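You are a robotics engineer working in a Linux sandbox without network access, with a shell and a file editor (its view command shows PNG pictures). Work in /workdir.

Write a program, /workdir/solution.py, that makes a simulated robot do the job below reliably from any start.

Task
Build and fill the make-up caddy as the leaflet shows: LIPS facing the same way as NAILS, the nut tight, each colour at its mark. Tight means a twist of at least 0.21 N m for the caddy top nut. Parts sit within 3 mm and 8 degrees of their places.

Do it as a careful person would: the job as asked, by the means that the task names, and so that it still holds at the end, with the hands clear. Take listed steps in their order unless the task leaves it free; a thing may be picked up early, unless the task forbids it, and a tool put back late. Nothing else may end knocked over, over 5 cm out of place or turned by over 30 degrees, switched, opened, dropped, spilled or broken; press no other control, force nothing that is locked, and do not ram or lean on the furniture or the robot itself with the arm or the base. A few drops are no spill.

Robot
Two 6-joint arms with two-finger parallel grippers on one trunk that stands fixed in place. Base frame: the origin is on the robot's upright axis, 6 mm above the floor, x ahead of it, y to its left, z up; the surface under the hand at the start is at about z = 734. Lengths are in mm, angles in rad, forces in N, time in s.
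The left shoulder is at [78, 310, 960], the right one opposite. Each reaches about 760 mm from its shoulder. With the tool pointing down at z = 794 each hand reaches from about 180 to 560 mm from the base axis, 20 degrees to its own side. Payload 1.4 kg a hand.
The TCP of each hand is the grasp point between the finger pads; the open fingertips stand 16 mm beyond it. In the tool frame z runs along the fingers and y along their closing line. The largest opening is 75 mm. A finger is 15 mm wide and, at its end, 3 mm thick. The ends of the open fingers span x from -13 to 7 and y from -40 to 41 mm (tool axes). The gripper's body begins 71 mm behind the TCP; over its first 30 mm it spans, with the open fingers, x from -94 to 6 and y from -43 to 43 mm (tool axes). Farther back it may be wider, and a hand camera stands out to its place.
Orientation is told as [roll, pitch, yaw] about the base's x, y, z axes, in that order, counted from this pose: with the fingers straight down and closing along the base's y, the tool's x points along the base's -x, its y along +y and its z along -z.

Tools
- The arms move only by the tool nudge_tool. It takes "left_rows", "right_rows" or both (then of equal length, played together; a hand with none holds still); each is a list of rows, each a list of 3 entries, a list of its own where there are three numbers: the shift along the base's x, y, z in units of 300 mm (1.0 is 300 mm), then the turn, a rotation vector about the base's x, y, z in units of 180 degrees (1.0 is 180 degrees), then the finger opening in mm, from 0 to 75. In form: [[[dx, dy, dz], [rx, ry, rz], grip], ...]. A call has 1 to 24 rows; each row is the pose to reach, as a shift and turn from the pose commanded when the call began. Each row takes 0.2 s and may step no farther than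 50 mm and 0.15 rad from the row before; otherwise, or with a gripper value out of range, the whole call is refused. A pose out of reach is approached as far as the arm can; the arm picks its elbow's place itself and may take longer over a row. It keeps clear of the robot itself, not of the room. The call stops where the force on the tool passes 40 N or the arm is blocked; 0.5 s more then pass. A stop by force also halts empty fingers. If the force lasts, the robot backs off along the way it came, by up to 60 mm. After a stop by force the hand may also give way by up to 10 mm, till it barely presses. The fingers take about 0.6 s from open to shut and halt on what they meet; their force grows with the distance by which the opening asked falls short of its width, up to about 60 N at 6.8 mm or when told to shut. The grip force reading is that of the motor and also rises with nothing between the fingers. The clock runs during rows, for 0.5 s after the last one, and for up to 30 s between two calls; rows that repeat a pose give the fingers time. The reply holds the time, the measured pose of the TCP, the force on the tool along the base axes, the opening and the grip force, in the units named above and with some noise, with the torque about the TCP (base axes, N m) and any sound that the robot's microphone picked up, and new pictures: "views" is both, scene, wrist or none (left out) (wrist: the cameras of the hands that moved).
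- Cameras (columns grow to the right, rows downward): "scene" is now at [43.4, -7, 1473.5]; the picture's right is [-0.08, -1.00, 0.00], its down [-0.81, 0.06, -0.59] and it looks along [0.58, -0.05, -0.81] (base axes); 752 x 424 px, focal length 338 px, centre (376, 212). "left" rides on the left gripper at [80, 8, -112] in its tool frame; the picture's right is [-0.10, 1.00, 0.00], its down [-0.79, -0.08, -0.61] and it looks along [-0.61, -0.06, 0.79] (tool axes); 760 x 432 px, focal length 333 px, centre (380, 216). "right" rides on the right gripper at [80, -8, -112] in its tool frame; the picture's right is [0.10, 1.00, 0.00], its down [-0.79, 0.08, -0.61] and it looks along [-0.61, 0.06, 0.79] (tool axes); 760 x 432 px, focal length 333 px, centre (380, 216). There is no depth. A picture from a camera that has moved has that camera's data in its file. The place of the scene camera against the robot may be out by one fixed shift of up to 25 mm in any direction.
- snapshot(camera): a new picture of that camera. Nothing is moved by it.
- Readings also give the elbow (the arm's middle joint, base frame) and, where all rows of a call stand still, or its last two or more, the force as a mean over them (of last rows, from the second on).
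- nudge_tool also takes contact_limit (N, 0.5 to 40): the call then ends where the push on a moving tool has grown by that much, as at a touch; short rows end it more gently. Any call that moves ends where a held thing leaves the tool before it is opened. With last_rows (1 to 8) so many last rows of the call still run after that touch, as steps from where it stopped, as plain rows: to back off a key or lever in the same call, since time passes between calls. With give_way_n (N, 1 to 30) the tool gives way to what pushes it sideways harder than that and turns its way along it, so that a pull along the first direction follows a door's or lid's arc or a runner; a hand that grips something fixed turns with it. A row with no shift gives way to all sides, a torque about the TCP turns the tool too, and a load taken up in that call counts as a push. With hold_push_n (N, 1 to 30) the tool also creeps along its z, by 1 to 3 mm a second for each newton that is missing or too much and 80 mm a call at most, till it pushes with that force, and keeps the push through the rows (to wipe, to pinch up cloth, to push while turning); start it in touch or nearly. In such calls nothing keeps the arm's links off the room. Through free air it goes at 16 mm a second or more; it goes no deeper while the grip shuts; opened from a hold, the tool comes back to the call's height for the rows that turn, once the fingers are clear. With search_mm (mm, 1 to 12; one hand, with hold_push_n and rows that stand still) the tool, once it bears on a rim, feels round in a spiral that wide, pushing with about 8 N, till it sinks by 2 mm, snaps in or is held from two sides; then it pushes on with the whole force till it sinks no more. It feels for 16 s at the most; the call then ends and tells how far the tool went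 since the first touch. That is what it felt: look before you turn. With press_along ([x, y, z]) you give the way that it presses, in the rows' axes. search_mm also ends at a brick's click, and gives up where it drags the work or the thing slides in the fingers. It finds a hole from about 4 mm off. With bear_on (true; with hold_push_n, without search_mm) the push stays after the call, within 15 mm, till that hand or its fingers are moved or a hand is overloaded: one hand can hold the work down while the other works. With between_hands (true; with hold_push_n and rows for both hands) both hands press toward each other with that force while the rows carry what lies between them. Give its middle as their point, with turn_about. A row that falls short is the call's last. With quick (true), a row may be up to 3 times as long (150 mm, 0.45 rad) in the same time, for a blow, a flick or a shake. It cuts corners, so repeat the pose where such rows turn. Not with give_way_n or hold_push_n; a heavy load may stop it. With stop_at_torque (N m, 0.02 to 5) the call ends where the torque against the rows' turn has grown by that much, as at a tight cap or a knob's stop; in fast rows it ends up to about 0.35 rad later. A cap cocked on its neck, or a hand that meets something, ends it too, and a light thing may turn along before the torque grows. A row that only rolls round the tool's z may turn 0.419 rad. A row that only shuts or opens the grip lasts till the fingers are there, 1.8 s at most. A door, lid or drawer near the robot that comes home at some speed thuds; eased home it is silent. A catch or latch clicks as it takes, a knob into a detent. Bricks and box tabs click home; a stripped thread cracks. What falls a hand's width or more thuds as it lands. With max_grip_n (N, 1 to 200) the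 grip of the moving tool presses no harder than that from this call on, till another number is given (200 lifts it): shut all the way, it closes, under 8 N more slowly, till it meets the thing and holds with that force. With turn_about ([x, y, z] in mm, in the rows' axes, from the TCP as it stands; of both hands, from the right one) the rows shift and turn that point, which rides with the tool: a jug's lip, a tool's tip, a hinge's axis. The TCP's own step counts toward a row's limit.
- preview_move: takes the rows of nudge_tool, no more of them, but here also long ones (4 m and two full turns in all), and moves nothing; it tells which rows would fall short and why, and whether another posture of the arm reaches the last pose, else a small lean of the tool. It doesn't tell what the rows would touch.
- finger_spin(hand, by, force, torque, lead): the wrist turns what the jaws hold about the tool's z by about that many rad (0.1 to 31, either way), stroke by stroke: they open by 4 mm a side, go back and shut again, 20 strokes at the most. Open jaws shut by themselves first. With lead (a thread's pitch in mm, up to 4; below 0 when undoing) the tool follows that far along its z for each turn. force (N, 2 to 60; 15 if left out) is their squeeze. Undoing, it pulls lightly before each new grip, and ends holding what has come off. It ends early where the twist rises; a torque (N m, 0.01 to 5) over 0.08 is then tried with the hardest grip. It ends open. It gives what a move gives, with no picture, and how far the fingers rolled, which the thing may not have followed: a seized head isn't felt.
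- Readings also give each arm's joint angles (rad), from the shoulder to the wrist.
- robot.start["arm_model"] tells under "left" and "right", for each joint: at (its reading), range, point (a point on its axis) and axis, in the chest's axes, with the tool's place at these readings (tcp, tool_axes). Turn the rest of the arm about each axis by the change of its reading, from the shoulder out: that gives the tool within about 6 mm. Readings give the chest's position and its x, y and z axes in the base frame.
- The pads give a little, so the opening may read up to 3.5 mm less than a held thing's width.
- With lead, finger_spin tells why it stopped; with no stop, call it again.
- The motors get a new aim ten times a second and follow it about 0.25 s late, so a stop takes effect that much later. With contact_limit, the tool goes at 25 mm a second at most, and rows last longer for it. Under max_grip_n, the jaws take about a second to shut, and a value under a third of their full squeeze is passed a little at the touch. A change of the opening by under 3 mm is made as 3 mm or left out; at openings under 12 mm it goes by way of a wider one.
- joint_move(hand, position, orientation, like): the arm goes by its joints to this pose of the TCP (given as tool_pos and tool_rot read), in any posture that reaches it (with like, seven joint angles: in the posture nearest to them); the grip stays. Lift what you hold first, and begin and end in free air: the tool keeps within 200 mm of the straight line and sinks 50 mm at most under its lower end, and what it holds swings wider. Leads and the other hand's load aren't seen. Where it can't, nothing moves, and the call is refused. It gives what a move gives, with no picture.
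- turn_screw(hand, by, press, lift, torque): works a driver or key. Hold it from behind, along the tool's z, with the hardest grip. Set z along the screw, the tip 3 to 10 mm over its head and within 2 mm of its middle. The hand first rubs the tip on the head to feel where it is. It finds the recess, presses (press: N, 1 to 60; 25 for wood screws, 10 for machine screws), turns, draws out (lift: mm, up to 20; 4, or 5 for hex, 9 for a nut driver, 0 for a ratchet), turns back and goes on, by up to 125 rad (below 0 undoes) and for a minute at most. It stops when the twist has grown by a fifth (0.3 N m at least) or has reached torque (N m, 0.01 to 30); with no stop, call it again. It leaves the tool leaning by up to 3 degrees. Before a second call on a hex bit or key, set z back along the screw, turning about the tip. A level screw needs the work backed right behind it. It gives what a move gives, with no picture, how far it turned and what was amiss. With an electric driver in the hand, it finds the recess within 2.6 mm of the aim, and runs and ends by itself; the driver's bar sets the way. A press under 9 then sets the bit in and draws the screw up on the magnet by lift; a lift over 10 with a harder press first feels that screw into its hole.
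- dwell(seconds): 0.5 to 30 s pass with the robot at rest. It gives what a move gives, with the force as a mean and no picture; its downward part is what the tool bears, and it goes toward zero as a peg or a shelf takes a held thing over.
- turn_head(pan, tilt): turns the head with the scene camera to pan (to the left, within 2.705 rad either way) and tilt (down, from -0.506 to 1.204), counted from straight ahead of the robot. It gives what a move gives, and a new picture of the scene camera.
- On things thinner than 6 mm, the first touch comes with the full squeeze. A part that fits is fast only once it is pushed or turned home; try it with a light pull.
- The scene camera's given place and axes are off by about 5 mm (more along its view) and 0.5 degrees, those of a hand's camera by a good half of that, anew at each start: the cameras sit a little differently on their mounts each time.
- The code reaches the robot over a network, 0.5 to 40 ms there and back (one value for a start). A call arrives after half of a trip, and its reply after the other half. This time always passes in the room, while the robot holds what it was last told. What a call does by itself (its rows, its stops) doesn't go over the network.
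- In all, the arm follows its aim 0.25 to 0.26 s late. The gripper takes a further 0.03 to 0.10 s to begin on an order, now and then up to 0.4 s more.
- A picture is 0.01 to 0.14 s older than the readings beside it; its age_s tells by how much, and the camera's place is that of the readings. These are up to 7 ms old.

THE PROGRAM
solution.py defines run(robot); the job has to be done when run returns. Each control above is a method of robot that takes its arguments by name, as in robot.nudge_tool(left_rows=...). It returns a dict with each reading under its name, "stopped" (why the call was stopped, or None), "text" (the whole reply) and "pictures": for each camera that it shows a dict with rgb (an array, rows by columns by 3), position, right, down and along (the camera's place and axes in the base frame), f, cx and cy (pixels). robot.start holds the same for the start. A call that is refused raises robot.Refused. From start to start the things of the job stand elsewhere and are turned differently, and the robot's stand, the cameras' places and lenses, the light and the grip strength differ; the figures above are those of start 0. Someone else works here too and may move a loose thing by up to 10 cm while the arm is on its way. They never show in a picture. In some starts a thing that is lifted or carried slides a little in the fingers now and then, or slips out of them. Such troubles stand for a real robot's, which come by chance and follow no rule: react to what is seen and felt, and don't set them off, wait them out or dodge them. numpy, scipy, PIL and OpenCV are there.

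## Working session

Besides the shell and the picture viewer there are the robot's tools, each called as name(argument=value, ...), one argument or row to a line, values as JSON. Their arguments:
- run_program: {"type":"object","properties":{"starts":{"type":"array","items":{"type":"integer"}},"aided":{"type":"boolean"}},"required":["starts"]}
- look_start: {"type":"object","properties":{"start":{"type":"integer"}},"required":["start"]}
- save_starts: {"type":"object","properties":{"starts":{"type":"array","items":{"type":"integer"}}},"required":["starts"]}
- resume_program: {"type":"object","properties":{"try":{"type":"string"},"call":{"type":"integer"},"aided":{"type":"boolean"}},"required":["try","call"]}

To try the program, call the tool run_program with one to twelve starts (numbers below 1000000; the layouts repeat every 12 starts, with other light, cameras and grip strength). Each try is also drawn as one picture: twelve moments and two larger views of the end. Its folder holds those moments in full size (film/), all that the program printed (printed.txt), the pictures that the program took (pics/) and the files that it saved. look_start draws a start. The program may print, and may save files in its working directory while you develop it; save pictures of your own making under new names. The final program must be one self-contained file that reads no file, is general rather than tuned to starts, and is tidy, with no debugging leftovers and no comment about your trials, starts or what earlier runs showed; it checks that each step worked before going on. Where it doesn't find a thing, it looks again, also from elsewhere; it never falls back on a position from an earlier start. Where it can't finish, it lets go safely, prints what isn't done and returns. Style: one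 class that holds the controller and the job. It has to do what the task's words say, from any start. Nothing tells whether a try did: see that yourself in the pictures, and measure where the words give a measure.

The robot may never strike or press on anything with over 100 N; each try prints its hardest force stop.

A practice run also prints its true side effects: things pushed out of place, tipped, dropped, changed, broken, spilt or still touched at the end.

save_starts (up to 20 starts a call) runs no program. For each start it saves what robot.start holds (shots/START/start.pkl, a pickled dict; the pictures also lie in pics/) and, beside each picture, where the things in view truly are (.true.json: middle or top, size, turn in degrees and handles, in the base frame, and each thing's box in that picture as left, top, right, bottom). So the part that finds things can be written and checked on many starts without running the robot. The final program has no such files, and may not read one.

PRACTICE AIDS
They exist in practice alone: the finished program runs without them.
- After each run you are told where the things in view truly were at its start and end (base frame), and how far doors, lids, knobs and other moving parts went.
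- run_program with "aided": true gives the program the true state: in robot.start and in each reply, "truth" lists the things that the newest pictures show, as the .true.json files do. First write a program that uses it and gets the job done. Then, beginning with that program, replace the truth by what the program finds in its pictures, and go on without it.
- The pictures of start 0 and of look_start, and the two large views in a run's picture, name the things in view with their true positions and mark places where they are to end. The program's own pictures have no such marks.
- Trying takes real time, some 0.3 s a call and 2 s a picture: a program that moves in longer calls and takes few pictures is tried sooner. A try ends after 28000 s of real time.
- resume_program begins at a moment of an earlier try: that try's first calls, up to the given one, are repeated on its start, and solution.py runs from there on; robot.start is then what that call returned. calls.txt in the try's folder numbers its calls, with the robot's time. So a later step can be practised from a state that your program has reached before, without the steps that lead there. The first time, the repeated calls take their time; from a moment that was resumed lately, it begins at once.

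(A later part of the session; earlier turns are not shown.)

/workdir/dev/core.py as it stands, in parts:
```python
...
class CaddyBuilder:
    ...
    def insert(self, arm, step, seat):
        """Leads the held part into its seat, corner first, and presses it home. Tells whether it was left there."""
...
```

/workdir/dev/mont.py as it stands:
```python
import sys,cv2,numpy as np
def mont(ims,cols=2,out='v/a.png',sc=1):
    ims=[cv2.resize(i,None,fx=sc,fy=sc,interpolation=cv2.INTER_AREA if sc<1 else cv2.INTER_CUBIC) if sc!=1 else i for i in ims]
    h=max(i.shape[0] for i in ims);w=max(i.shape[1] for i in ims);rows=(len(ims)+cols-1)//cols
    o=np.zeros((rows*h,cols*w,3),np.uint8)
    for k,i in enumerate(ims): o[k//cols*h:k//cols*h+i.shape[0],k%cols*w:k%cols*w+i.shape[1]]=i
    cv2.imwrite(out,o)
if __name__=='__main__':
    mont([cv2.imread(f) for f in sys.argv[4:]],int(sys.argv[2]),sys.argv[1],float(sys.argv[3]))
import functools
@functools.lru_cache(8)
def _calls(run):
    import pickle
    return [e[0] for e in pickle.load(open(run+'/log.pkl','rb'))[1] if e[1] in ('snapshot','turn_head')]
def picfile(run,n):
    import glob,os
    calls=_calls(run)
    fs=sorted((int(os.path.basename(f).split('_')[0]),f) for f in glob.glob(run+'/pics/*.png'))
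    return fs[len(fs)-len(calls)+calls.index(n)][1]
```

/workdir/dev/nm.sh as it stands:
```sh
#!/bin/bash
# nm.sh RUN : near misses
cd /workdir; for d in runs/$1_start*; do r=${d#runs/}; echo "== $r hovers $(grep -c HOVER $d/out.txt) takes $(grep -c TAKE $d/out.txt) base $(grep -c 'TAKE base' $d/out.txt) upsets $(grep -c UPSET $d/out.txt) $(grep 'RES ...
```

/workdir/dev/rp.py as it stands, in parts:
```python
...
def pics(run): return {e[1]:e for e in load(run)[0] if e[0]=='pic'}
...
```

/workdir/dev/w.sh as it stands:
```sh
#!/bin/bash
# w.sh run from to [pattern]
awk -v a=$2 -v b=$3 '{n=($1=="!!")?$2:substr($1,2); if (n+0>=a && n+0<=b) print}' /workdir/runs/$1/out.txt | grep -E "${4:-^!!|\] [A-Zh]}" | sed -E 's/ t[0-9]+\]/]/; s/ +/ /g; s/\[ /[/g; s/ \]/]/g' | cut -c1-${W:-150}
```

run_program(
  starts=[111,112,113,114,115,116,117,118,119,120,121,122],
  aided=true,
)

```text
start 111: the program ran to its end; ended at 1603 s after 779 calls; force stops 0; side effects: none; picture: runs/037_start111/film.png
truly, at the start (base frame, mm): caddy base middle [481.0, -162.0, 797.0], turned -97.0 degrees; caddy divider middle [467.0, 180.0, 783.0], turned -93.0 degrees; caddy divider middle [502.0, 179.0, 783.0], turned -93.0 degrees; caddy divider middle [537.0, 177.0, 783.0], turned -93.0 degrees; caddy divider middle [572.0, 176.0, 783.0], turned -93.0 degrees; teal nail varnish middle [543.0, -454.0, 778.0], turned -82.0 degrees; yellow nail varnish middle [543.0, -354.0, 778.0], turned -102.0 degrees; blue nail varnish middle [592.0, -504.0, 778.0], turned -75.0 degrees; green nail varnish middle [593.0, -404.0, 778.0], turned -95.0 degrees; caddy top tier middle [670.0, 209.0, 762.0], turned -43.0 degrees; beige square lipstick middle [468.0, -429.0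, 778.0], turned -90.0 degrees; pink square lipstick middle [407.0, -494.0, 778.0], turned -90.0 degrees; orange square lipstick middle [468.0, -364.0, 778.0], turned -90.0 degrees; red square lipstick middle [408.0, -429.0, 778.0], turned -90.0 degrees; purple square lipstick middle [467.0, -494.0, 778.0], turned -90.0 degrees; brown square lipstick middle [408.0, -364.0, 778.0], turned -90.0 degrees
truly, at the end (base frame, mm): caddy base middle [299.0, -36.0, 797.0], turned 158.0 degrees; caddy divider middle [252.0, -17.0, 786.0], turned 158.0 degrees; caddy divider middle [345.0, -55.0, 786.0], turned -22.0 degrees; caddy divider middle [280.0, -83.0, 786.0], turned -112.0 degrees; caddy divider middle [317.0, 11.0, 786.0], turned 68.0 degrees; teal nail varnish middle [389.0, 1.0, 781.0], turned -112.0 degrees; yellow nail varnish middle [260.0, 53.0, 781.0], turned -22.0 degrees; blue nail varnish middle [337.0, -126.0, 781.0], turned -112.0 degrees; green nail varnish middle [208.0, -72.0, 781.0], turned -22.0 degrees; caddy top tier middle [298.0, -36.0, 837.0], turned 162.0 degrees; beige square lipstick middle [346.0, -22.0, 871.0], turned -108.0 degrees; pink square lipstick middle [308.0, -8.0, 870.0], turned 72.0 degrees; orange square lipstick middle [270.0, 4.0, 870.0], turned 72.0 degrees; red square lipstick middle [328.0, -77.0, 871.0], turned -107.0 degrees; purple square lipstick middle [290.0, -64.0, 870.0], turned 73.0 degrees; brown square lipstick middle [251.0, -51.0, 870.0], turned -17.0 degrees
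The caddy is built and filled.

start 112: the program ran to its end; ended at 1565 s after 753 calls; force stops 0; side effects: none; picture: runs/037_start112/film.png
truly, at the start (base frame, mm): caddy base middle [505.0, -37.0, 804.0], turned -107.0 degrees; caddy divider middle [406.0, 276.0, 790.0], turned -83.0 degrees; caddy divider middle [441.0, 280.0, 790.0], turned -83.0 degrees; caddy divider middle [476.0, 284.0, 790.0], turned -83.0 degrees; caddy divider middle [511.0, 288.0, 790.0], turned -83.0 degrees; teal nail varnish middle [632.0, -347.0, 785.0], turned -77.0 degrees; yellow nail varnish middle [623.0, -247.0, 785.0], turned -97.0 degrees; blue nail varnish middle [686.0, -392.0, 785.0], turned -70.0 degrees; green nail varnish middle [677.0, -293.0, 785.0], turned -90.0 degrees; caddy top tier middle [622.0, 367.0, 769.0], turned 28.0 degrees; beige square lipstick middle [555.0, -329.0, 785.0], turned -85.0 degrees; pink square lipstick middle [501.0, -399.0, 785.0], turned -85.0 degrees; orange square lipstick middle [549.0, -264.0, 785.0], turned -85.0 degrees; red square lipstick middle [495.0, -334.0, 785.0], turned -85.0 degrees; purple square lipstick middle [561.0, -394.0, 785.0], turned -85.0 degrees; brown square lipstick middle [489.0, -270.0, 785.0], turned -85.0 degrees
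truly, at the end (base frame, mm): caddy base middle [303.0, 1.0, 804.0], turned 88.0 degrees; caddy divider middle [304.0, 52.0, 793.0], turned 88.0 degrees; caddy divider middle [301.0, -49.0, 794.0], turned -92.0 degrees; caddy divider middle [252.0, 3.0, 793.0], turned 178.0 degrees; caddy divider middle [352.0, -1.0, 793.0], turned -2.0 degrees; teal nail varnish middle [368.0, -71.0, 788.0], turned -1.0 degrees; yellow nail varnish middle [373.0, 69.0, 788.0], turned -2.0 degrees; blue nail varnish middle [232.0, -67.0, 788.0], turned -2.0 degrees; green nail varnish middle [238.0, 73.0, 788.0], turned -1.0 degrees; caddy top tier middle [302.0, 1.0, 845.0], turned 88.0 degrees; beige square lipstick middle [331.0, -40.0, 878.0], turned -2.0 degrees; pink square lipstick middle [331.0, 0.0, 878.0], turned -92.0 degrees; orange square lipstick middle [333.0, 40.0, 878.0], turned -2.0 degrees; red square lipstick middle [272.0, -38.0, 878.0], turned -2.0 degrees; purple square lipstick middle [274.0, 2.0, 878.0], turned -92.0 degrees; brown square lipstick middle [275.0, 43.0, 878.0], turned -2.0 degrees
The caddy is built and filled.

start 113: the program ran to its end; ended at 1383 s after 670 calls; force stops 0; side effects: none; picture: runs/037_start113/film.png
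truly, at the start (base frame, mm): caddy base middle [476.0, 44.0, 795.0], turned 135.0 degrees; caddy divider middle [434.0, 359.0, 781.0], turned -88.0 degrees; caddy divider middle [469.0, 361.0, 781.0], turned -88.0 degrees; caddy divider middle [504.0, 362.0, 781.0], turned -88.0 degrees; caddy divider middle [539.0, 364.0, 781.0], turned -88.0 degrees; teal nail varnish middle [608.0, -267.0, 776.0], turned -79.0 degrees; yellow nail varnish middle [603.0, -167.0, 776.0], turned -99.0 degrees; blue nail varnish middle [661.0, -314.0, 776.0], turned -72.0 degrees; green nail varnish middle [655.0, -214.0, 776.0], turned -92.0 degrees; caddy top tier middle [628.0, 403.0, 760.0], turned 57.0 degrees; beige square lipstick middle [532.0, -246.0, 776.0], turned -87.0 degrees; pink square lipstick middle [475.0, -314.0, 776.0], turned -87.0 degrees; orange square lipstick middle [529.0, -181.0, 776.0], turned -87.0 degrees; red square lipstick middle [472.0, -249.0, 776.0], turned -87.0 degrees; purple square lipstick middle [535.0, -311.0, 776.0], turned -87.0 degrees; brown square lipstick middle [469.0, -184.0, 776.0], turned -87.0 degrees
truly, at the end (base frame, mm): caddy base middle [339.0, 36.0, 795.0], turned 43.0 degrees; caddy divider middle [375.0, 70.0, 784.0], turned 43.0 degrees; caddy divider middle [302.0, 1.0, 785.0], turned -137.0 degrees; caddy divider middle [305.0, 73.0, 784.0], turned 133.0 degrees; caddy divider middle [373.0, 0.0, 784.0], turned -47.0 degrees; teal nail varnish middle [334.0, -61.0, 779.0], turned -47.0 degrees; yellow nail varnish middle [436.0, 35.0, 779.0], turned -138.0 degrees; blue nail varnish middle [241.0, 37.0, 779.0], turned 45.0 degrees; green nail varnish middle [343.0, 133.0, 779.0], turned -48.0 degrees;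 caddy top tier middle [339.0, 36.0, 836.0], turned 43.0 degrees; beige square lipstick middle [329.0, -13.0, 869.0], turned -47.0 degrees; pink square lipstick middle [358.0, 15.0, 869.0], turned 133.0 degrees; orange square lipstick middle [388.0, 42.0, 869.0], turned -46.0 degrees; red square lipstick middle [290.0, 31.0, 869.0], turned -46.0 degrees; purple square lipstick middle [319.0, 58.0, 869.0], turned 134.0 degrees; brown square lipstick middle [348.0, 85.0, 869.0], turned -135.0 degrees
The caddy is built and filled.

start 114: the program ran to its end; ended at 1411 s after 690 calls; force stops 0; side effects: none; picture: runs/037_start114/film.png
truly, at the start (base frame, mm): caddy base middle [544.0, -52.0, 801.0], turned -106.0 degrees; caddy divider middle [465.0, 296.0, 787.0], turned -93.0 degrees; caddy divider middle [500.0, 295.0, 787.0], turned -93.0 degrees; caddy divider middle [535.0, 293.0, 787.0], turned -93.0 degrees; caddy divider middle [570.0, 291.0, 787.0], turned -93.0 degrees; teal nail varnish middle [572.0, -353.0, 782.0], turned -78.0 degrees; yellow nail varnish middle [565.0, -253.0, 782.0], turned -98.0 degrees; blue nail varnish middle [625.0, -399.0, 782.0], turned -71.0 degrees; green nail varnish middle [618.0, -299.0, 782.0], turned -91.0 degrees; caddy top tier middle [684.0, 343.0, 766.0], turned -120.0 degrees; beige square lipstick middle [495.0, -333.0, 782.0], turned -86.0 degrees; pink square lipstick middle [440.0, -402.0, 782.0], turned -86.0 degrees; orange square lipstick middle [491.0, -268.0, 782.0], turned -86.0 degrees; red square lipstick middle [435.0, -337.0, 782.0], turned -86.0 degrees; purple square lipstick middle [500.0, -398.0, 782.0], turned -86.0 degrees; brown square lipstick middle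 [431.0, -272.0, 782.0], turned -86.0 degrees
truly, at the end (base frame, mm): caddy base middle [322.0, 28.0, 801.0], turned -63.0 degrees; caddy divider middle [345.0, -16.0, 790.0], turned -63.0 degrees; caddy divider middle [300.0, 73.0, 790.0], turned 117.0 degrees; caddy divider middle [367.0, 51.0, 790.0], turned 28.0 degrees; caddy divider middle [278.0, 5.0, 790.0], turned -153.0 degrees; teal nail varnish middle [230.0, 59.0, 785.0], turned 27.0 degrees; yellow nail varnish middle [294.0, -66.0, 785.0], turned -62.0 degrees; blue nail varnish middle [351.0, 121.0, 785.0], turned 29.0 degrees; green nail varnish middle [415.0, -3.0, 785.0], turned -62.0 degrees; caddy top tier middle [323.0, 28.0, 842.0], turned -62.0 degrees; beige square lipstick middle [278.0, 49.0, 875.0], turned 117.0 degrees; pink square lipstick middle [297.0, 15.0, 875.0], turned 28.0 degrees; orange square lipstick middle [315.0, -21.0, 875.0], turned -151.0 degrees; red square lipstick middle [329.0, 77.0, 875.0], turned 118.0 degrees; purple square lipstick middle [348.0, 41.0, 875.0], turned 28.0 degrees; brown square lipstick middle [367.0, 6.0, 875.0], turned -62.0 degrees
The caddy is built and filled.

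start 115: the program ran to its end; ended at 1535 s after 752 calls; force stops 0; side effects: none; picture: runs/037_start115/film.png
truly, at the start (base frame, mm): caddy base middle [539.0, -39.0, 806.0], turned 28.0 degrees; caddy divider middle [387.0, 303.0, 793.0], turned -83.0 degrees; caddy divider middle [422.0, 307.0, 793.0], turned -83.0 degrees; caddy divider middle [457.0, 311.0, 793.0], turned -83.0 degrees; caddy divider middle [491.0, 316.0, 793.0], turned -83.0 degrees; teal nail varnish middle [598.0, -332.0, 787.0], turned -74.0 degrees; yellow nail varnish middle [584.0, -233.0, 787.0], turned -94.0 degrees; blue nail varnish middle [654.0, -375.0, 787.0], turned -67.0 degrees; green nail varnish middle [640.0, -276.0, 787.0], turned -87.0 degrees; caddy top tier middle [582.0, 344.0, 771.0], turned -146.0 degrees; beige square lipstick middle [520.0, -318.0, 787.0], turned -82.0 degrees; pink square lipstick middle [469.0, -390.0, 787.0], turned -82.0 degrees; orange square lipstick middle [511.0, -253.0, 787.0], turned -82.0 degrees; red square lipstick middle [461.0, -326.0, 787.0], turned -82.0 degrees; purple square lipstick middle [529.0, -382.0, 787.0], turned -82.0 degrees; brown square lipstick middle [452.0, -261.0, 787.0], turned -82.0 degrees
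truly, at the end (base frame, mm): caddy base middle [328.0, 4.0, 806.0], turned 28.0 degrees; caddy divider middle [373.0, 28.0, 796.0], turned 28.0 degrees; caddy divider middle [284.0, -19.0, 796.0], turned -153.0 degrees; caddy divider middle [305.0, 49.0, 796.0], turned 118.0 degrees; caddy divider middle [352.0, -40.0, 796.0], turned -62.0 degrees; teal nail varnish middle [298.0, -88.0, 790.0], turned 28.0 degrees; yellow nail varnish middle [422.0, -23.0, 790.0], turned -154.0 degrees; blue nail varnish middle [235.0, 32.0, 790.0], turned 29.0 degrees; green nail varnish middle [359.0, 97.0, 790.0], turned -61.0 degrees; caddy top tier middle [329.0, 5.0, 847.0], turned 28.0 degrees; beige square lipstick middle [307.0, -40.0, 880.0], turned 28.0 degrees; pink square lipstick middle [342.0, -21.0, 880.0], turned 117.0 degrees; orange square lipstick middle [378.0, -2.0, 880.0], turned -60.0 degrees; red square lipstick middle [279.0, 11.0, 880.0], turned 28.0 degrees; purple square lipstick middle [315.0, 30.0, 880.0], turned 29.0 degrees; brown square lipstick middle [350.0, 49.0, 880.0], turned 28.0 degrees
The caddy is built and filled.

start 116: the program ran to its end; ended at 1605 s after 769 calls; force stops 0; side effects: none; picture: runs/037_start116/film.png
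truly, at the start (base frame, mm): caddy base middle [484.0, -96.0, 799.0], turned 124.0 degrees; caddy divider middle [442.0, 240.0, 785.0], turned -88.0 degrees; caddy divider middle [477.0, 241.0, 785.0], turned -88.0 degrees; caddy divider middle [512.0, 243.0, 785.0], turned -88.0 degrees; caddy divider middle [547.0, 244.0, 785.0], turned -88.0 degrees; teal nail varnish middle [605.0, -402.0, 780.0], turned -83.0 degrees; yellow nail varnish middle [607.0, -302.0, 780.0], turned -103.0 degrees; blue nail varnish middle [654.0, -453.0, 780.0], turned -76.0 degrees; green nail varnish middle [656.0, -353.0, 780.0], turned -96.0 degrees; caddy top tier middle [692.0, 198.0, 763.0], turned -179.0 degrees; beige square lipstick middle [531.0, -376.0, 780.0], turned -91.0 degrees; pink square lipstick middle [469.0, -439.0, 780.0], turned -91.0 degrees; orange square lipstick middle [532.0, -311.0, 780.0], turned -91.0 degrees; red square lipstick middle [471.0, -374.0, 780.0], turned -91.0 degrees; purple square lipstick middle [529.0, -441.0, 780.0], turned -91.0 degrees; brown square lipstick middle [472.0, -309.0, 780.0], turned -91.0 degrees
truly, at the end (base frame, mm): caddy base middle [300.0, -11.0, 799.0], turned 109.0 degrees; caddy divider middle [284.0, 35.0, 788.0], turned 110.0 degrees; caddy divider middle [317.0, -59.0, 788.0], turned -71.0 degrees; caddy divider middle [253.0, -28.0, 788.0], turned -161.0 degrees; caddy divider middle [347.0, 5.0, 788.0], turned 19.0 degrees; teal nail varnish middle [388.0, -55.0, 783.0], turned 19.0 degrees; yellow nail varnish middle [341.0, 77.0, 783.0], turned -71.0 degrees; blue nail varnish middle [259.0, -101.0, 783.0], turned 19.0 degrees; green nail varnish middle [212.0, 31.0, 783.0], turned 19.0 degrees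; caddy top tier middle [300.0, -12.0, 840.0], turned 108.0 degrees; beige square lipstick middle [340.0, -40.0, 873.0], turned 108.0 degrees; pink square lipstick middle [328.0, -3.0, 873.0], turned -70.0 degrees; orange square lipstick middle [315.0, 35.0, 873.0], turned -71.0 degrees; red square lipstick middle [285.0, -59.0, 873.0], turned 108.0 degrees; purple square lipstick middle [273.0, -21.0, 873.0], turned 19.0 degrees; brown square lipstick middle [260.0, 18.0, 872.0], turned 109.0 degrees
The caddy is built and filled.

start 117: the program ran to its end; ended at 1622 s after 814 calls; force stops 0; side effects: none; picture: runs/037_start117/film.png
truly, at the start (base frame, mm): caddy base middle [494.0, -59.0, 810.0], turned 109.0 degrees; caddy divider middle [343.0, 286.0, 797.0], turned -69.0 degrees; caddy divider middle [376.0, 299.0, 797.0], turned -69.0 degrees; caddy divider middle [409.0, 311.0, 797.0], turned -69.0 degrees; caddy divider middle [441.0, 324.0, 797.0], turned -69.0 degrees; teal nail varnish middle [643.0, -309.0, 791.0], turned -70.0 degrees; yellow nail varnish middle [623.0, -211.0, 791.0], turned -90.0 degrees; blue nail varnish middle [702.0, -347.0, 791.0], turned -63.0 degrees; green nail varnish middle [682.0, -249.0, 791.0], turned -83.0 degrees; caddy top tier middle [574.0, 205.0, 774.0], turned 14.0 degrees; beige square lipstick middle [565.0, -300.0, 791.0], turned -78.0 degrees; pink square lipstick middle [519.0, -375.0, 791.0], turned -78.0 degrees; orange square lipstick middle [551.0, -236.0, 791.0], turned -78.0 degrees; red square lipstick middle [506.0, -312.0, 791.0], turned -78.0 degrees; purple square lipstick middle [578.0, -363.0, 791.0], turned -78.0 degrees; brown square lipstick middle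 [493.0, -248.0, 791.0], turned -78.0 degrees
truly, at the end (base frame, mm): caddy base middle [323.0, -17.0, 810.0], turned 34.0 degrees; caddy divider middle [365.0, 11.0, 800.0], turned 34.0 degrees; caddy divider middle [282.0, -45.0, 800.0], turned -147.0 degrees; caddy divider middle [296.0, 25.0, 800.0], turned 124.0 degrees; caddy divider middle [351.0, -58.0, 800.0], turned -57.0 degrees; teal nail varnish middle [303.0, -113.0, 794.0], turned 34.0 degrees; yellow nail varnish middle [419.0, -34.0, 794.0], turned -144.0 degrees; blue nail varnish middle [228.0, 0.0, 794.0], turned 34.0 degrees; green nail varnish middle [343.0, 78.0, 794.0], turned -56.0 degrees; caddy top tier middle [323.0, -16.0, 851.0], turned 34.0 degrees; beige square lipstick middle [307.0, -63.0, 884.0], turned 35.0 degrees; pink square lipstick middle [340.0, -40.0, 884.0], turned 35.0 degrees; orange square lipstick middle [373.0, -18.0, 884.0], turned -53.0 degrees; red square lipstick middle [274.0, -14.0, 884.0], turned 33.0 degrees; purple square lipstick middle [307.0, 8.0, 884.0], turned 36.0 degrees; brown square lipstick middle [340.0, 30.0, 884.0], turned 34.0 degrees
The caddy is built and filled.

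start 118: the program ran to its end; ended at 1377 s after 695 calls; force stops 0; side effects: none; picture: runs/037_start118/film.png
truly, at the start (base frame, mm): caddy base middle [521.0, -185.0, 795.0], turned -1.0 degrees; caddy divider middle [441.0, 237.0, 782.0], turned -96.0 degrees; caddy divider middle [476.0, 234.0, 782.0], turned -96.0 degrees; caddy divider middle [510.0, 230.0, 782.0], turned -96.0 degrees; caddy divider middle [545.0, 227.0, 782.0], turned -96.0 degrees; teal nail varnish middle [542.0, -456.0, 776.0], turned -87.0 degrees; yellow nail varnish middle [551.0, -357.0, 776.0], turned -107.0 degrees; blue nail varnish middle [588.0, -510.0, 776.0], turned -80.0 degrees; green nail varnish middle [596.0, -411.0, 776.0], turned -100.0 degrees; caddy top tier middle [688.0, 189.0, 759.0], turned -178.0 degrees; beige square lipstick middle [469.0, -425.0, 776.0], turned -95.0 degrees; pink square lipstick middle [404.0, -484.0, 776.0], turned -95.0 degrees; orange square lipstick middle [475.0, -360.0, 776.0], turned -95.0 degrees; red square lipstick middle [410.0, -420.0, 776.0], turned -95.0 degrees; purple square lipstick middle [464.0, -490.0, 776.0], turned -95.0 degrees; brown square lipstick middle [415.0, -355.0, 776.0], turned -95.0 degrees
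truly, at the end (base frame, mm): caddy base middle [330.0, -38.0, 795.0], turned 111.0 degrees; caddy divider middle [312.0, 9.0, 785.0], turned 111.0 degrees; caddy divider middle [348.0, -85.0, 785.0], turned -69.0 degrees; caddy divider middle [283.0, -56.0, 785.0], turned -159.0 degrees; caddy divider middle [377.0, -20.0, 785.0], turned 21.0 degrees; teal nail varnish middle [419.0, -79.0, 779.0], turned 21.0 degrees; yellow nail varnish middle [369.0, 51.0, 779.0], turned -68.0 degrees; blue nail varnish middle [291.0, -128.0, 779.0], turned 22.0 degrees; green nail varnish middle [242.0, 3.0, 779.0], turned 21.0 degrees; caddy top tier middle [330.0, -38.0, 836.0], turned 109.0 degrees; beige square lipstick middle [369.0, -66.0, 869.0], turned 108.0 degrees; pink square lipstick middle [357.0, -29.0, 869.0], turned -70.0 degrees; orange square lipstick middle [345.0, 9.0, 869.0], turned 19.0 degrees; red square lipstick middle [315.0, -85.0, 869.0], turned 109.0 degrees; purple square lipstick middle [303.0, -47.0, 869.0], turned 19.0 degrees; brown square lipstick middle [290.0, -9.0, 869.0], turned -71.0 degrees
The caddy is built and filled.

start 119: the program ran to its end; ended at 1576 s after 775 calls; force stops 0; side effects: none; picture: runs/037_start119/film.png
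truly, at the start (base frame, mm): caddy base middle [508.0, 42.0, 808.0], turned -162.0 degrees; caddy divider middle [403.0, 356.0, 794.0], turned -85.0 degrees; caddy divider middle [438.0, 359.0, 794.0], turned -85.0 degrees; caddy divider middle [473.0, 361.0, 794.0], turned -85.0 degrees; caddy divider middle [508.0, 364.0, 794.0], turned -85.0 degrees; teal nail varnish middle [548.0, -287.0, 788.0], turned -79.0 degrees; yellow nail varnish middle [543.0, -187.0, 788.0], turned -99.0 degrees; blue nail varnish middle [600.0, -334.0, 788.0], turned -72.0 degrees; green nail varnish middle [595.0, -234.0, 788.0], turned -92.0 degrees; caddy top tier middle [603.0, 420.0, 772.0], turned 146.0 degrees; beige square lipstick middle [472.0, -265.0, 788.0], turned -87.0 degrees; pink square lipstick middle [415.0, -333.0, 788.0], turned -87.0 degrees; orange square lipstick middle [468.0, -201.0, 788.0], turned -87.0 degrees; red square lipstick middle [412.0, -268.0, 788.0], turned -87.0 degrees; purple square lipstick middle [475.0, -330.0, 788.0], turned -87.0 degrees; brown square lipstick middle [408.0, -204.0, 788.0], turned -87.0 degrees
truly, at the end (base frame, mm): caddy base middle [366.0, 15.0, 808.0], turned 118.0 degrees; caddy divider middle [343.0, 60.0, 797.0], turned 118.0 degrees; caddy divider middle [390.0, -29.0, 797.0], turned -63.0 degrees; caddy divider middle [322.0, -8.0, 797.0], turned -152.0 degrees; caddy divider middle [411.0, 39.0, 797.0], turned 28.0 degrees; teal nail varnish middle [459.0, -14.0, 791.0], turned -150.0 degrees; yellow nail varnish middle [393.0, 109.0, 791.0], turned 28.0 degrees; blue nail varnish middle [339.0, -79.0, 791.0], turned 27.0 degrees; green nail varnish middle [274.0, 45.0, 791.0], turned 29.0 degrees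; caddy top tier middle [366.0, 15.0, 848.0], turned 117.0 degrees; beige square lipstick middle [410.0, -7.0, 881.0], turned 28.0 degrees; pink square lipstick middle [392.0, 28.0, 881.0], turned 26.0 degrees; orange square lipstick middle [373.0, 64.0, 881.0], turned 26.0 degrees; red square lipstick middle [358.0, -33.0, 881.0], turned 27.0 degrees; purple square lipstick middle [340.0, 2.0, 881.0], turned 27.0 degrees; brown square lipstick middle [321.0, 38.0, 881.0], turned -153.0 degrees
The caddy is built and filled.

start 120: the program ran to its end; ended at 1427 s after 690 calls; force stops 0; side effects: none; picture: runs/037_start120/film.png
truly, at the start (base frame, mm): caddy base middle [544.0, -30.0, 799.0], turned -16.0 degrees; caddy divider middle [478.0, 287.0, 785.0], turned -93.0 degrees; caddy divider middle [513.0, 286.0, 785.0], turned -93.0 degrees; caddy divider middle [548.0, 284.0, 785.0], turned -93.0 degrees; caddy divider middle [583.0, 283.0, 785.0], turned -93.0 degrees; teal nail varnish middle [584.0, -369.0, 779.0], turned -83.0 degrees; yellow nail varnish middle [586.0, -269.0, 779.0], turned -103.0 degrees; blue nail varnish middle [633.0, -420.0, 779.0], turned -76.0 degrees; green nail varnish middle [635.0, -320.0, 779.0], turned -96.0 degrees; caddy top tier middle [720.0, 246.0, 763.0], turned 9.0 degrees; beige square lipstick middle [510.0, -342.0, 779.0], turned -91.0 degrees; pink square lipstick middle [448.0, -406.0, 779.0], turned -91.0 degrees; orange square lipstick middle [511.0, -277.0, 779.0], turned -91.0 degrees; red square lipstick middle [450.0, -341.0, 779.0], turned -91.0 degrees; purple square lipstick middle [508.0, -407.0, 779.0], turned -91.0 degrees; brown square lipstick middle [451.0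, -276.0, 779.0], turned -91.0 degrees
truly, at the end (base frame, mm): caddy base middle [330.0, 29.0, 799.0], turned -61.0 degrees; caddy divider middle [354.0, -15.0, 788.0], turned -61.0 degrees; caddy divider middle [306.0, 72.0, 788.0], turned 119.0 degrees; caddy divider middle [374.0, 53.0, 788.0], turned 29.0 degrees; caddy divider middle [287.0, 5.0, 788.0], turned -151.0 degrees; teal nail varnish middle [238.0, 57.0, 782.0], turned 30.0 degrees; yellow nail varnish middle [304.0, -65.0, 782.0], turned -61.0 degrees; blue nail varnish middle [356.0, 122.0, 782.0], turned -61.0 degrees; green nail varnish middle [423.0, 0.0, 782.0], turned -152.0 degrees; caddy top tier middle [330.0, 28.0, 839.0], turned -61.0 degrees; beige square lipstick middle [286.0, 48.0, 872.0], turned 119.0 degrees; pink square lipstick middle [305.0, 15.0, 872.0], turned 29.0 degrees; orange square lipstick middle [325.0, -22.0, 872.0], turned -150.0 degrees; red square lipstick middle [337.0, 77.0, 872.0], turned 30.0 degrees; purple square lipstick middle [356.0, 42.0, 872.0], turned -61.0 degrees; brown square lipstick middle [375.0, 7.0, 872.0], turned -151.0 degrees
The caddy is built and filled.

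start 121: the program ran to its end; ended at 1429 s after 721 calls; force stops 0; side effects: none; picture: runs/037_start121/film.png
truly, at the start (base frame, mm): caddy base middle [490.0, -249.0, 798.0], turned -79.0 degrees; caddy divider middle [450.0, 95.0, 784.0], turned -101.0 degrees; caddy divider middle [484.0, 88.0, 784.0], turned -101.0 degrees; caddy divider middle [519.0, 81.0, 784.0], turned -101.0 degrees; caddy divider middle [553.0, 75.0, 784.0], turned -101.0 degrees; teal nail varnish middle [446.0, -558.0, 779.0], turned -100.0 degrees; yellow nail varnish middle [478.0, -463.0, 779.0], turned -120.0 degrees; blue nail varnish middle [478.0, -621.0, 779.0], turned -93.0 degrees; green nail varnish middle [510.0, -527.0, 779.0], turned -113.0 degrees; caddy top tier middle [667.0, 134.0, 762.0], turned 110.0 degrees; beige square lipstick middle [383.0, -511.0, 779.0], turned -108.0 degrees; pink square lipstick middle [306.0, -553.0, 779.0], turned -108.0 degrees; orange square lipstick middle [404.0, -449.0, 779.0], turned -108.0 degrees; red square lipstick middle [326.0, -492.0, 779.0], turned -108.0 degrees; purple square lipstick middle [363.0, -572.0, 779.0], turned -108.0 degrees; brown square lipstick middle [347.0, -430.0, 779.0], turned -108.0 degrees
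truly, at the end (base frame, mm): caddy base middle [350.0, -198.0, 798.0], turned -27.0 degrees; caddy divider middle [395.0, -221.0, 787.0], turned -27.0 degrees; caddy divider middle [305.0, -175.0, 787.0], turned 153.0 degrees; caddy divider middle [373.0, -153.0, 787.0], turned 63.0 degrees; caddy divider middle [327.0, -243.0, 787.0], turned -117.0 degrees; teal nail varnish middle [257.0, -227.0, 782.0], turned -28.0 degrees; yellow nail varnish middle [382.0, -290.0, 782.0], turned 153.0 degrees; blue nail varnish middle [319.0, -106.0, 782.0], turned -28.0 degrees; green nail varnish middle [443.0, -169.0, 782.0], turned 155.0 degrees; caddy top tier middle [350.0, -198.0, 838.0], turned -27.0 degrees; beige square lipstick middle [301.0, -205.0, 872.0], turned -115.0 degrees; pink square lipstick middle [337.0, -224.0, 871.0], turned -27.0 degrees; orange square lipstick middle [373.0, -242.0, 871.0], turned -27.0 degrees; red square lipstick middle [327.0, -153.0, 872.0], turned -27.0 degrees; purple square lipstick middle [364.0, -172.0, 871.0], turned -27.0 degrees; brown square lipstick middle [399.0, -191.0, 871.0], turned -28.0 degrees
The caddy is built and filled.

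start 122: the program ran to its end; ended at 1375 s after 659 calls; force stops 0; side effects: none; picture: runs/037_start122/film.png
truly, at the start (base frame, mm): caddy base middle [492.0, 21.0, 798.0], turned -158.0 degrees; caddy divider middle [388.0, 367.0, 784.0], turned -84.0 degrees; caddy divider middle [423.0, 370.0, 784.0], turned -84.0 degrees; caddy divider middle [458.0, 374.0, 784.0], turned -84.0 degrees; caddy divider middle [493.0, 378.0, 784.0], turned -84.0 degrees; teal nail varnish middle [634.0, -260.0, 779.0], turned -76.0 degrees; yellow nail varnish middle [624.0, -161.0, 779.0], turned -96.0 degrees; blue nail varnish middle [688.0, -305.0, 779.0], turned -69.0 degrees; green nail varnish middle [678.0, -205.0, 779.0], turned -89.0 degrees; caddy top tier middle [580.0, 343.0, 763.0], turned -99.0 degrees; beige square lipstick middle [557.0, -242.0, 779.0], turned -84.0 degrees; pink square lipstick middle [503.0, -313.0, 779.0], turned -84.0 degrees; orange square lipstick middle [550.0, -178.0, 779.0], turned -84.0 degrees; red square lipstick middle [497.0, -248.0, 779.0], turned -84.0 degrees; purple square lipstick middle [563.0, -307.0, 779.0], turned -84.0 degrees; brown square lipstick middle [490.0, -184.0, 779.0], turned -84.0 degrees
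truly, at the end (base frame, mm): caddy base middle [333.0, 23.0, 798.0], turned -158.0 degrees; caddy divider middle [286.0, 4.0, 787.0], turned -158.0 degrees; caddy divider middle [379.0, 42.0, 787.0], turned 22.0 degrees; caddy divider middle [351.0, -24.0, 787.0], turned -68.0 degrees; caddy divider middle [314.0, 70.0, 787.0], turned 112.0 degrees; teal nail varnish middle [372.0, 112.0, 782.0], turned -67.0 degrees; yellow nail varnish middle [242.0, 60.0, 782.0], turned 24.0 degrees; blue nail varnish middle [423.0, -14.0, 782.0], turned 22.0 degrees; green nail varnish middle [293.0, -67.0, 782.0], turned 22.0 degrees; caddy top tier middle [332.0, 22.0, 839.0], turned -158.0 degrees; beige square lipstick middle [359.0, 64.0, 872.0], turned -67.0 degrees; pink square lipstick middle [322.0, 49.0, 872.0], turned 112.0 degrees; orange square lipstick middle [284.0, 33.0, 872.0], turned -67.0 degrees; red square lipstick middle [381.0, 10.0, 872.0], turned -67.0 degrees; purple square lipstick middle [344.0, -5.0, 872.0], turned 23.0 degrees; brown square lipstick middle [306.0, -20.0, 872.0], turned -157.0 degrees
The caddy is built and filled.
```

```bash
cd /workdir; N=8 dev/nm.sh 037; cat > dev/t37.py <<'E'
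import sys; sys.path.insert(0,'/workdir/dev')
from rp import *
import glob
for d in sorted(sum((glob.glob(f'/workdir/runs/{a}*') for a in sys.argv[1:]),[])):
    run=d.split('/')[-1]
    P=pics(run); last=None; out=[]
    for n in sorted(P):
        T={t['name']:t for t in P[n][5] or []}
        if 'caddy base' in T and 'caddy top tier' in T:
            b,t=T['caddy base'],T['caddy top tier']
            if np.hypot(*(np.array(b['centre'])-t['centre'])[:2])<4 and t['centre'][2]-b['centre'][2]<45:
                a=round((t['yaw']-b['yaw']+180)%360-180)
                if a!=last: out.append(f'{n}:{a}')
                last=a
    print(run,' '.join(out[:5]+['..']+out[-6:]) if len(out)>11 else ' '.join(out))
E
python3 dev/t37.py 037 032
```

```text
== 037_start111 hovers 16 takes 23 base 7 upsets 2 twist 0.43
== 037_start112 hovers 18 takes 21 base 4 upsets 2 twist 0.42
[326] TOOK False 42.0 [-0.2 1.2 0.6 0.7 1.2 -0.4]
== 037_start113 hovers 16 takes 18 base 2 upsets 0 twist 0.48
== 037_start114 hovers 17 takes 18 base 2 upsets 0 twist 0.43
== 037_start115 hovers 22 takes 17 base 1 upsets 6 twist 0.46
== 037_start116 hovers 17 takes 22 base 6 upsets 2 twist 0.42
== 037_start117 hovers 23 takes 20 base 3 upsets 5 twist 0.4
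[55] TOOK False 40.0 [0.6 0.7 1.4 0.3 1.1 -0.5]
!! 307 nudge_tool {'right hand out of reach, approached as far as the arm can': "row 10 (row 10: the arm would meet the robot's body; short 
[341] INSERTED green varnish False
== 037_start118 hovers 18 takes 19 base 3 upsets 0 twist 0.43
== 037_start119 hovers 23 takes 20 base 3 upsets 10 twist 0.4
[394] RESTAGE teal varnish 250
[397] TOOK False 46.6 [-0.1 1. 0.9 1.2 1.3 1.]
== 037_start120 hovers 17 takes 18 base 2 upsets 1 twist 0.47
== 037_start121 hovers 16 takes 21 base 5 upsets 0 twist 0.39
== 037_start122 hovers 17 takes 17 base 1 upsets 1 twist 0.41
032_start100 385:1 411:0 573:1 606:0
032_start101 378:0 463:1 487:0 596:-1
032_start102 448:0 541:-1 578:0
032_start103 353:0
032_start104 497:-4
032_start105 437:1 462:0 497:1 503:0 509:1 523:3 536:1 548:0 579:-1 711:-2
032_start106 430:0 493:1
032_start107 423:1 510:3 527:1 584:0
032_start109 430:1 524:0 594:1
032_start96 427:1 512:2
032_start98 
032_start99 407:0 495:1 502:0 563:1
037_start111 498:0 566:1 578:2 585:5 608:4
037_start112 465:0 553:1 569:0
037_start113 387:1 474:2 491:1 519:0
037_start114 405:1 483:2 532:1 598:2 626:1
037_start115 446:0 623:1 684:0
037_start116 484:0 511:-1 736:0 764:-1
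037_start117 511:0 565:1 571:0 584:1 591:4 598:5 605:4 617:2 686:1 778:0
037_start118 425:-1 476:0 520:1 531:0 553:-1 639:-2
037_start119 483:0 552:1 570:3 577:2 590:0 669:-1
037_start120 407:0
037_start121 441:0
037_start122 370:0 444:5 468:3 495:2 586:1 654:0
```

```bash
cd /workdir; dev/w.sh 037_start111 520 615 'STROKE|RESIST|SITS|HOVER|TAKE|!!' | cut -c1-130; dev/w.sh 037_start122 400 500 'STROKE|RESIST|SITS|HOVER|TAKE|!!' | cut -c1-130; sed -n 1,60p dev/src/p2.py; grep -n "def grasps" -A48 dev/src/p2.py
```

```text
[532] STROKE False 25 [-0.41, -0.3, 0.1] -29 [0.5 0.8 7.]
[538] STROKE False 25 [0.21, 0.18, 0.07] -12 [0.2 -0.4 5.]
[544] STROKE False 25 [-0.09, 0.05, 0.09] -12 [0.5 -0.1 4.8]
[550] STROKE False 25 [0.32, 0.15, 0.07] -8 [1.3 0.7 4.3]
[556] STROKE False 25 [-0.03, 0.03, 0.09] -10 [0.3 1.5 3.7]
[562] STROKE False 25 [0.09, 0.01, 0.11] -14 [0.2 -1.1 2.5]
[568] STROKE False 25 [0.02, 0.08, 0.06] -11 [1.2 0.3 2.6]
[574] STROKE False 25 [0.22, 0.26, 0.08] -13 [1. -1. 2.]
[581] RESISTS False [0.03, 0.17, 0.1] [-0.3 14.6 22.6 -7.1 -19.9 -26.7] 27.1
[581] STROKE False 25 [0.03, 0.17, 0.1] -27 [0.4 -0.8 0.4]
[588] RESISTS False [0.11, 0.2, 0.05] [-0.2 13.2 24.3 -7.8 -21.3 -22.] 26.2
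[588] STROKE False 25 [0.11, 0.2, 0.05] -22 [1.1 -0.8 0.2]
[595] RESISTS False [-0.09, 0.05, 0.06] [0. 16. 16.3 -2.1 -21.7 -15.6] 27.1
[595] STROKE False 25 [-0.09, 0.05, 0.06] -16 [0.6 0.7 -0.4]
!! 601 nudge_tool {'stopped': 'stopped in row 8 (left hand): the torque grew by the amount asked; the commanded pose is now the me
[603] RESISTS True [0.21, 0.01, 0.43] [7.8 24.1 1.2 -12.6 14. -64.6] 26.2
[603] STROKE True 25 [0.21, 0.01, 0.43] -65 [0.9 -0.2 -1.1]
[608] SITS nut True 0.94 [-0.2 -0.1 -0.] [-0.1 -0.4 -0.3]
[608] TAKE brown lipstick right [408.2 -367.8 741.4] yaw 0.9 tilt 0.2 tilt 25 [-3.6 0. 57.3]
[403] STROKE False 25 [0.06, 0.05, 0.04] -10 [-0.1 0.4 4.5]
[409] STROKE False 25 [-0.04, -0.02, 0.1] -12 [-1.1 0.1 5.]
[415] STROKE False 25 [-0.23, -0.37, 0.06] -19 [-0. 1. 3.3]
[421] STROKE False 25 [-0.22, -0.42, 0.06] -12 [-0.4 0.3 2.7]
[427] STROKE False 25 [-0.38, -0.14, 0.08] -12 [0. 0.7 2.1]
[433] STROKE False 25 [-0.02, -0.09, 0.05] -11 [0.5 1.3 2.5]
[440] RESISTS False [-0.1, -0.01, 0.09] [0.1 14. 20.2 -6.7 -21.1 -16.8] 26.8
[440] STROKE False 25 [-0.1, -0.01, 0.09] -17 [-0.2 0.6 0.5]
[447] RESISTS False [-0.3, -0.4, 0.02] [-0.8 14.3 20.6 -8.2 -20.1 -19.4] 26.1
[447] STROKE False 25 [-0.3, -0.4, 0.02] -19 [-1.3 0.3 0.9]
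[454] RESISTS False [-0.56, -0.32, 0.03] [4.6 11.6 25.9 -11.7 -19.1 -19.1] 27.1
[454] STROKE False 25 [-0.56, -0.32, 0.03] -19 [0. 1.5 -1.]
[464] RESISTS True [-0.12, -0.07, 0.41] [0.7 14.1 20.6 2.4 -18.5 -55.1] 26.1
[464] STROKE True 25 [-0.12, -0.07, 0.41] -55 [-0. 1.2 -0.8]
[468] SITS nut True 0.8 [-0. -0.3 -0.] [0.3 0.1 -0.8]
[468] TAKE brown lipstick right [498.7 -183.5 738.2] yaw 5.8 tilt 0.7 tilt 25 [-0. -3.6 57.3]
[482] HOVER brown lipstick [-1 -1]
[499] SITS brown lipstick True 0.85 [-0.1 0.1 -0.] [-2.8 0.2 0.8]
[499] TAKE purple lipstick right [572.3 -307.9 737.5] yaw 9.5 tilt 0.1 tilt 25 [-3.6 0. 57.3]

# ---------------------------------------------------------------- the things
# Each has its origin in the middle of its foot. NAILS and LIPS face -y; a divider's low end is +x.

BASE_TOP, POST_TOP, STUD_TOP = 22.2, 106.5, 123.4
TIER_TOP, TRAY_FLOOR, RAIL_TOP, NUT_GRIP = 17.7, 5.5, 18.0, 22.0
SLOT_FLOOR, VARNISH_FLOOR, TIER_SEAT, NUT_SEAT, LIPSTICK_FLOOR = 9.0, 9.2, 93.8, 111.3, 4.8
THREAD_START, MOST_STROKES = 8.7, 40  # a nut that stays higher over its seat has not caught the thread
BITING_TWIST, TIGHT_TWIST, FULL_TWIST = 0.11, 0.32, 0.39  # N m on the nut as read, with the wrist's friction
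# How a part enters its seat, corner first: the seat's depth, and along its x and y the corner's
# place, how far short of the walls it comes down, its dip in degrees and the push toward the walls.
ENTRIES = {"divider": (BASE_TOP - SLOT_FLOOR, (36, 3), (4.5, 1), (5, 0), (2, 1.5)),
           "varnish": (BASE_TOP - VARNISH_FLOOR, (15, 15), (3.5, 3.5), (7, 7), (1.8, 1.8)),
           "lipstick": (TIER_TOP - LIPSTICK_FLOOR, (10, 10), (2.5, 2.5), (8, 8), (1.8, 1.8)),
           "tier": (STUD_TOP - TIER_SEAT, (0, 0), (0, 0), (0, 0), (0, 0)),
           "nut": (STUD_TOP - NUT_SEAT, (0, 0), (0, 0), (0, 0), (0, 0))}
# How a fallen part is gripped: its width, the openings to come with, the places of the fingertips
# along its z, how far they reach past its middle, the hand's best slant to that z, and a cost
# that is high if it must be gripped anew.
LOW_GRIPS = {"divider": [(72, (75,), (22, 12), (1.0, -0.5, -2), 100, 20)],
             "varnish": [(15.5, (42,), (55,), (9.5, 7.5, 4), 56, 0), (30, (46, 39), (29, 16), (3, -3, -8), 56, 20)],
             "lipstick": [(20, (36, 28), (55, 37, 19), (6, 3, -3), 56, 0)],
             "nut": [(27.5, (44, 36), (15, 10), (9, 6.5), 56, 20)]}
FLAT_ALONG = {"divider": Y, "tier": Z}
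VARNISH_POCKETS = {"green": (70, 68), "blue": (-70, 68), "yellow": (70, -68), "teal": (-70, -68)}
LIPSTICK_POCKETS = {"brown": (40, 29), "purple": (0, 29), "red": (-40, 29),
                    "orange": (40, -29), "pink": (0, -29), "beige": (-40, -29)}
# Hue and its tolerance in degrees, then the ranges of saturation and of brightness (table = 1).
COLOURS = {"wood": (36, 14, 0.14, 0.85, 0.12, 9), "brass": (42, 14, 0.3, 1.1, 0.1, 9),
           "tray": (205, 180, -1, 0.5, 0.05, 0.8), "green": (120, 35, 0.2, 1.1, 0.08, 9),
           "blue": (222, 18, 0.3, 1.1, 0.08, 9), "yellow": (51, 12, 0.35, 1.1, 0.2, 9),
           "teal": (178, 20, 0.25, 1.1, 0.1, 9), "brown": (15, 14, 0.18, 1.1, 0.06, 0.9),
           "purple": (280, 25, 0.25, 1.1, 0.1, 9), "red": (0, 11, 0.5, 1.1, 0.15, 9),
           "orange": (26, 16, 0.5, 1.1, 0.25, 9), "pink": (335, 17, 0.18, 0.75, 0.25, 9),
           "beige": (29, 16, 0.1, 0.55, 0.3, 9)}
# Hue, saturation and brightness of the lipsticks' sides, which tell the similar ones apart.
LIPSTICK_TINTS = {"brown": (12, 0.62, 0.2), "purple": (276, 0.58, 0.41), "red": (0, 0.74, 0.55),
                  "orange": (18, 0.79, 0.62), "pink": (343, 0.46, 0.75), "beige": (25, 0.4, 0.7)}
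MARK_TINTS = dict(LIPSTICK_TINTS, green=(112, 0.5, 0.6), blue=(223, 0.6, 0.7), yellow=(50, 0.7, 0.9),
                  teal=(181, 0.6, 0.7))


def rectangle(width, depth, x=0.0, y=0.0):
    return np.array([[1, 1], [-1, 1], [-1, -1], [1, -1]]) * [width / 2, depth / 2] + [x, y]


def ring(radius, x=0.0, y=0.0, corners=16):
    angles = np.arange(corners) * 2 * math.pi / corners
    return np.c_[x + radius * np.cos(angles), y + radius * np.sin(angles)]


def rounded(width, depth, radius):
    centres = rectangle(width - 2 * radius, depth - 2 * radius)
    return np.vstack([np.roll(ring(radius, *c), -4 * k, 0)[:5] for k, c in enumerate(centres)])


def level(polygon, z):
    return np.c_[polygon, np.full(len(polygon), z)]


276:def grasps(kind):
277-    """The ways to hold a thing: the tool's pose in its frame, the width, the opening to come with, a cost."""
278-    quarters = range(0, 360, 90)
279-    if kind == "base":
280-        table = [((0, 0, z), yaw, tilt, 12, 40, (z - 55) / 25 + abs(tilt - 15) / 40)
281-                 for z, yaw, tilt in product((55, 75, 104, 113), quarters, range(0, 61, 10))]
282-    elif kind == "divider":
283-        table = [((x, 0, z), yaw, tilt, 6.2, 24, abs(x + 12) / 20 + abs(tilt - 15) / 25)
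284-                 for (x, z), yaw, tilt in product(((-20, 71), (-12, 70), (-4, 68), (5, 60)), (0, 180), range(0, 46, 5))]
285-    elif kind == "varnish":
286-        table = [((0, 0, 64.5), yaw, tilt, 15, 42, abs(tilt - 20) / 20)
287-                 for yaw, tilt in product(range(0, 360, 10), range(10, 61, 5))]
288-    elif kind == "lipstick":
289-        table = [((0, 0, 59), yaw, tilt, 20, 40, abs(tilt - 25) / 20)
290-                 for yaw, tilt in product(quarters, range(10, 61, 5))]
291-    elif kind == "nut":
292-        table = [((0, 0, NUT_GRIP), yaw, tilt, 27.5, 52, tilt / 8)
293-                 for yaw, tilt in product(range(0, 360, 15), range(0, 41, 5))]
294-    else:
295-        return tier_grasps()
296-    return [Record(pose=pointing(point, yaw * DEG, tilt * DEG) @ shift(2 if kind == "nut" else 4), width=width,
297-                   opening=opening, cost=cost) for point, yaw, tilt, width, opening, cost in table]
298-
```

```bash
cd /workdir; dev/w.sh 037_start117 280 375 'TAKE|TOOK|HOVER|WATCH|WORK|SITS|INSERT|!!|SETD|UPSET|TURN' | cut -c1-140; grep '!! 307' runs/037_start117/out.txt
```

```text
[280] WATCH [2.5 2.1 56.7] [-6.2 -7.2 -1.] inhand [-3.9 0.3 3.8 -0.3 -0.6 -0.5] 15.8
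[283] WATCH [3.5 -4.5 22.3] [-7.7 -7. 0.3] inhand [-3.9 0.4 3.9 -0.2 -0.4 -0.6] 15.8
[285] WORK True [-2.5 10.6 10.] [1.4 -0. 1.6] F [-2.4, -4.1, 6.8]
[286] WATCH [-2.3 10.3 10.8] [1.4 -0.1 1.7] inhand [-3.9 0.4 3.9 -0.2 -0.4 -0.6] 15.8
[288] HOVER green varnish [-1 -1]
[290] WATCH [-3.1 2.5 117.7] [0. 0.9 0.5] inhand [-4. 0.4 3.9 -0.2 -0.3 -0.5] 15.8
[293] WATCH [-0.4 -0.1 48.7] [5.7 -6.8 0.1] inhand [-4.1 0.2 4. -0.2 -0.1 -0.3] 15.8
[297] WATCH [0.6 4.1 19.8] [7.3 -6.4 0.3] inhand [-4.2 0.2 4. -0.3 0. -0.2] 15.8
[299] UPSET green varnish right
[299] WATCH [-5.1 5.3 22.8] [7.2 -1.4 7.9] inhand [-3.5 0.4 1.8 -5.7 6.4 -6.2] 15.8
[302] WATCH [7.1 1. 24.2] [6.8 -7.9 -0.7] inhand [-3.5 0.4 1.8 -5.7 6.4 -6.2] 15.8
[304] WORK True [-1.7 -2.5 9.8] [-1.1 -0.2 0.4] F [-3.9, -3.9, 6.7]
[305] WORK True [2. -1.6 10.] [-0.7 -0.9 -0.1] F [-2.2, -3.8, 4.2]
[306] WATCH [1.1 0.1 9.4] [-0.6 -0.6 0.4] inhand [-3.5 0.4 1.8 -5.7 6.4 -6.2] 15.8
!! 307 nudge_tool {'right hand out of reach, approached as far as the arm can': "row 10 (row 10: the arm would meet the robot's body; short 
[307] WORK False [-1.1 2.5 5.9] [-0.2 -0.3 0.6] F [-2.6, -4.2, 17.0]
[308] WATCH [1.1 0.3 9.9] [-0.2 -0.9 0.3] inhand [-3.5 0.4 1.8 -5.7 6.4 -6.2] 16.0
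[311] HOVER green varnish [1 1]
[313] UPSET green varnish right
[313] WATCH [1.5 -0. 117.8] [-0.8 -2.7 -7.8] inhand [-3.8 0.2 1.8 -0.3 3.4 -0.1] 15.8
[316] WATCH [4.7 3. 54.1] [-6.9 3. -0.5] inhand [-4. -0. 2.1 0.3 0.4 0.1] 16.0
[319] WATCH [-1.4 -3.1 20.7] [-6.7 6.1 1.2] inhand [-3.9 0. 2. -0.4 -0.5 -0.7] 15.8
[321] WATCH [-2.8 -1.7 21.5] [-6.6 7. 0.8] inhand [-3.9 0.1 2. -0.9 -0.5 -1.2] 16.0
[323] WATCH [-3.6 -3.1 19.8] [-7.1 6.9 0.6] inhand [-3.7 0.2 2.2 -1.1 -0.8 -1.6] 15.8
[325] WORK True [10.7 15.9 11.4] [2.5 -2.4 1.1] F [-0.7, 1.0, 4.1]
[326] WATCH [10.7 15.9 11.8] [2.6 -2.5 1.1] inhand [-3.7 0.2 2.2 -1.1 -0.8 -1.6] 15.8
[328] HOVER green varnish [1 1]
[330] WATCH [-3.6 4.5 116.8] [0.2 1. 0.8] inhand [-3.8 0.3 2.5 -1.2 -0.9 -1.7] 15.8
[333] WATCH [0.3 -0.5 56.1] [-6. 6.9 -0.3] inhand [-3.8 0.3 2.4 -1.1 -0.6 -1.7] 16.0
[336] WATCH [-3.5 -2.7 20.2] [-6.9 7. 0.2] inhand [-3.8 0.2 2.4 -1.3 -0.9 -1.9] 16.0
[338] WORK True [10.7 15.6 10.9] [2.1 -2.3 1.3] F [-1.4, 0.4, 4.5]
[339] WATCH [10.7 15.4 11.5] [2.3 -2.4 1.3] inhand [-3.8 0.2 2.4 -1.3 -0.9 -1.9] 15.8
[341] INSERTED green varnish False
[341] SETDOWN green varnish
[343] WATCH [-154.2 -308.7 22.3] [-0.1 -0.4 -34.4] inhand [-4. 0.2 3. -1.7 -0.8 -1.8] 16.0
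[345] WATCH [-157.7 -307.8 -0.2] [-0.4 -0.2 -34.2] inhand [-4.2 0.3 3.1 -1.9 -0.7 -2.1] 16.0
[346] WORK True [-164.5 -304.6 -10.1] [-0.3 1.3 -34.2] F [-0.6, -1.4, 0.1]
[356] TAKE green varnish right [380. -264.4 745.1] yaw -0.7 tilt 0.2 tilt 20 [-3.3 -1.9 63.1]
[364] TOOK True 15.4 [0.1 0.2 2.3 0.3 1.4 -0.4]
[366] WATCH [-171.2 -299.6 17.7] [-0. 0.2 -35.2] inhand [-1.3 0.1 1.7 0. 0.4 0.2] 15.4
[366] HOVER green varnish [-1 -1]
[368] WATCH [-2.8 0.2 126.8] [0.3 0.1 0.4] inhand [-1.3 -0. 1.5 -0.1 0.4 0.] 15.4
[371] WATCH [-6.6 -1.9 41.] [5.8 -5.5 0.5] inhand [-1.3 -0.1 1.3 -0.1 0.3 -0.3] 15.4
[375] WATCH [0.1 2.1 19.5] [6.8 -6.4 0.2] inhand [-1.3 -0.1 1.3 -0.1 0.3 -0.3] 15.4
!! 307 nudge_tool {'right hand out of reach, approached as far as the arm can': "row 10 (row 10: the arm would meet the robot's body; short by 7.0 mm and 0.017 rad)"}
```

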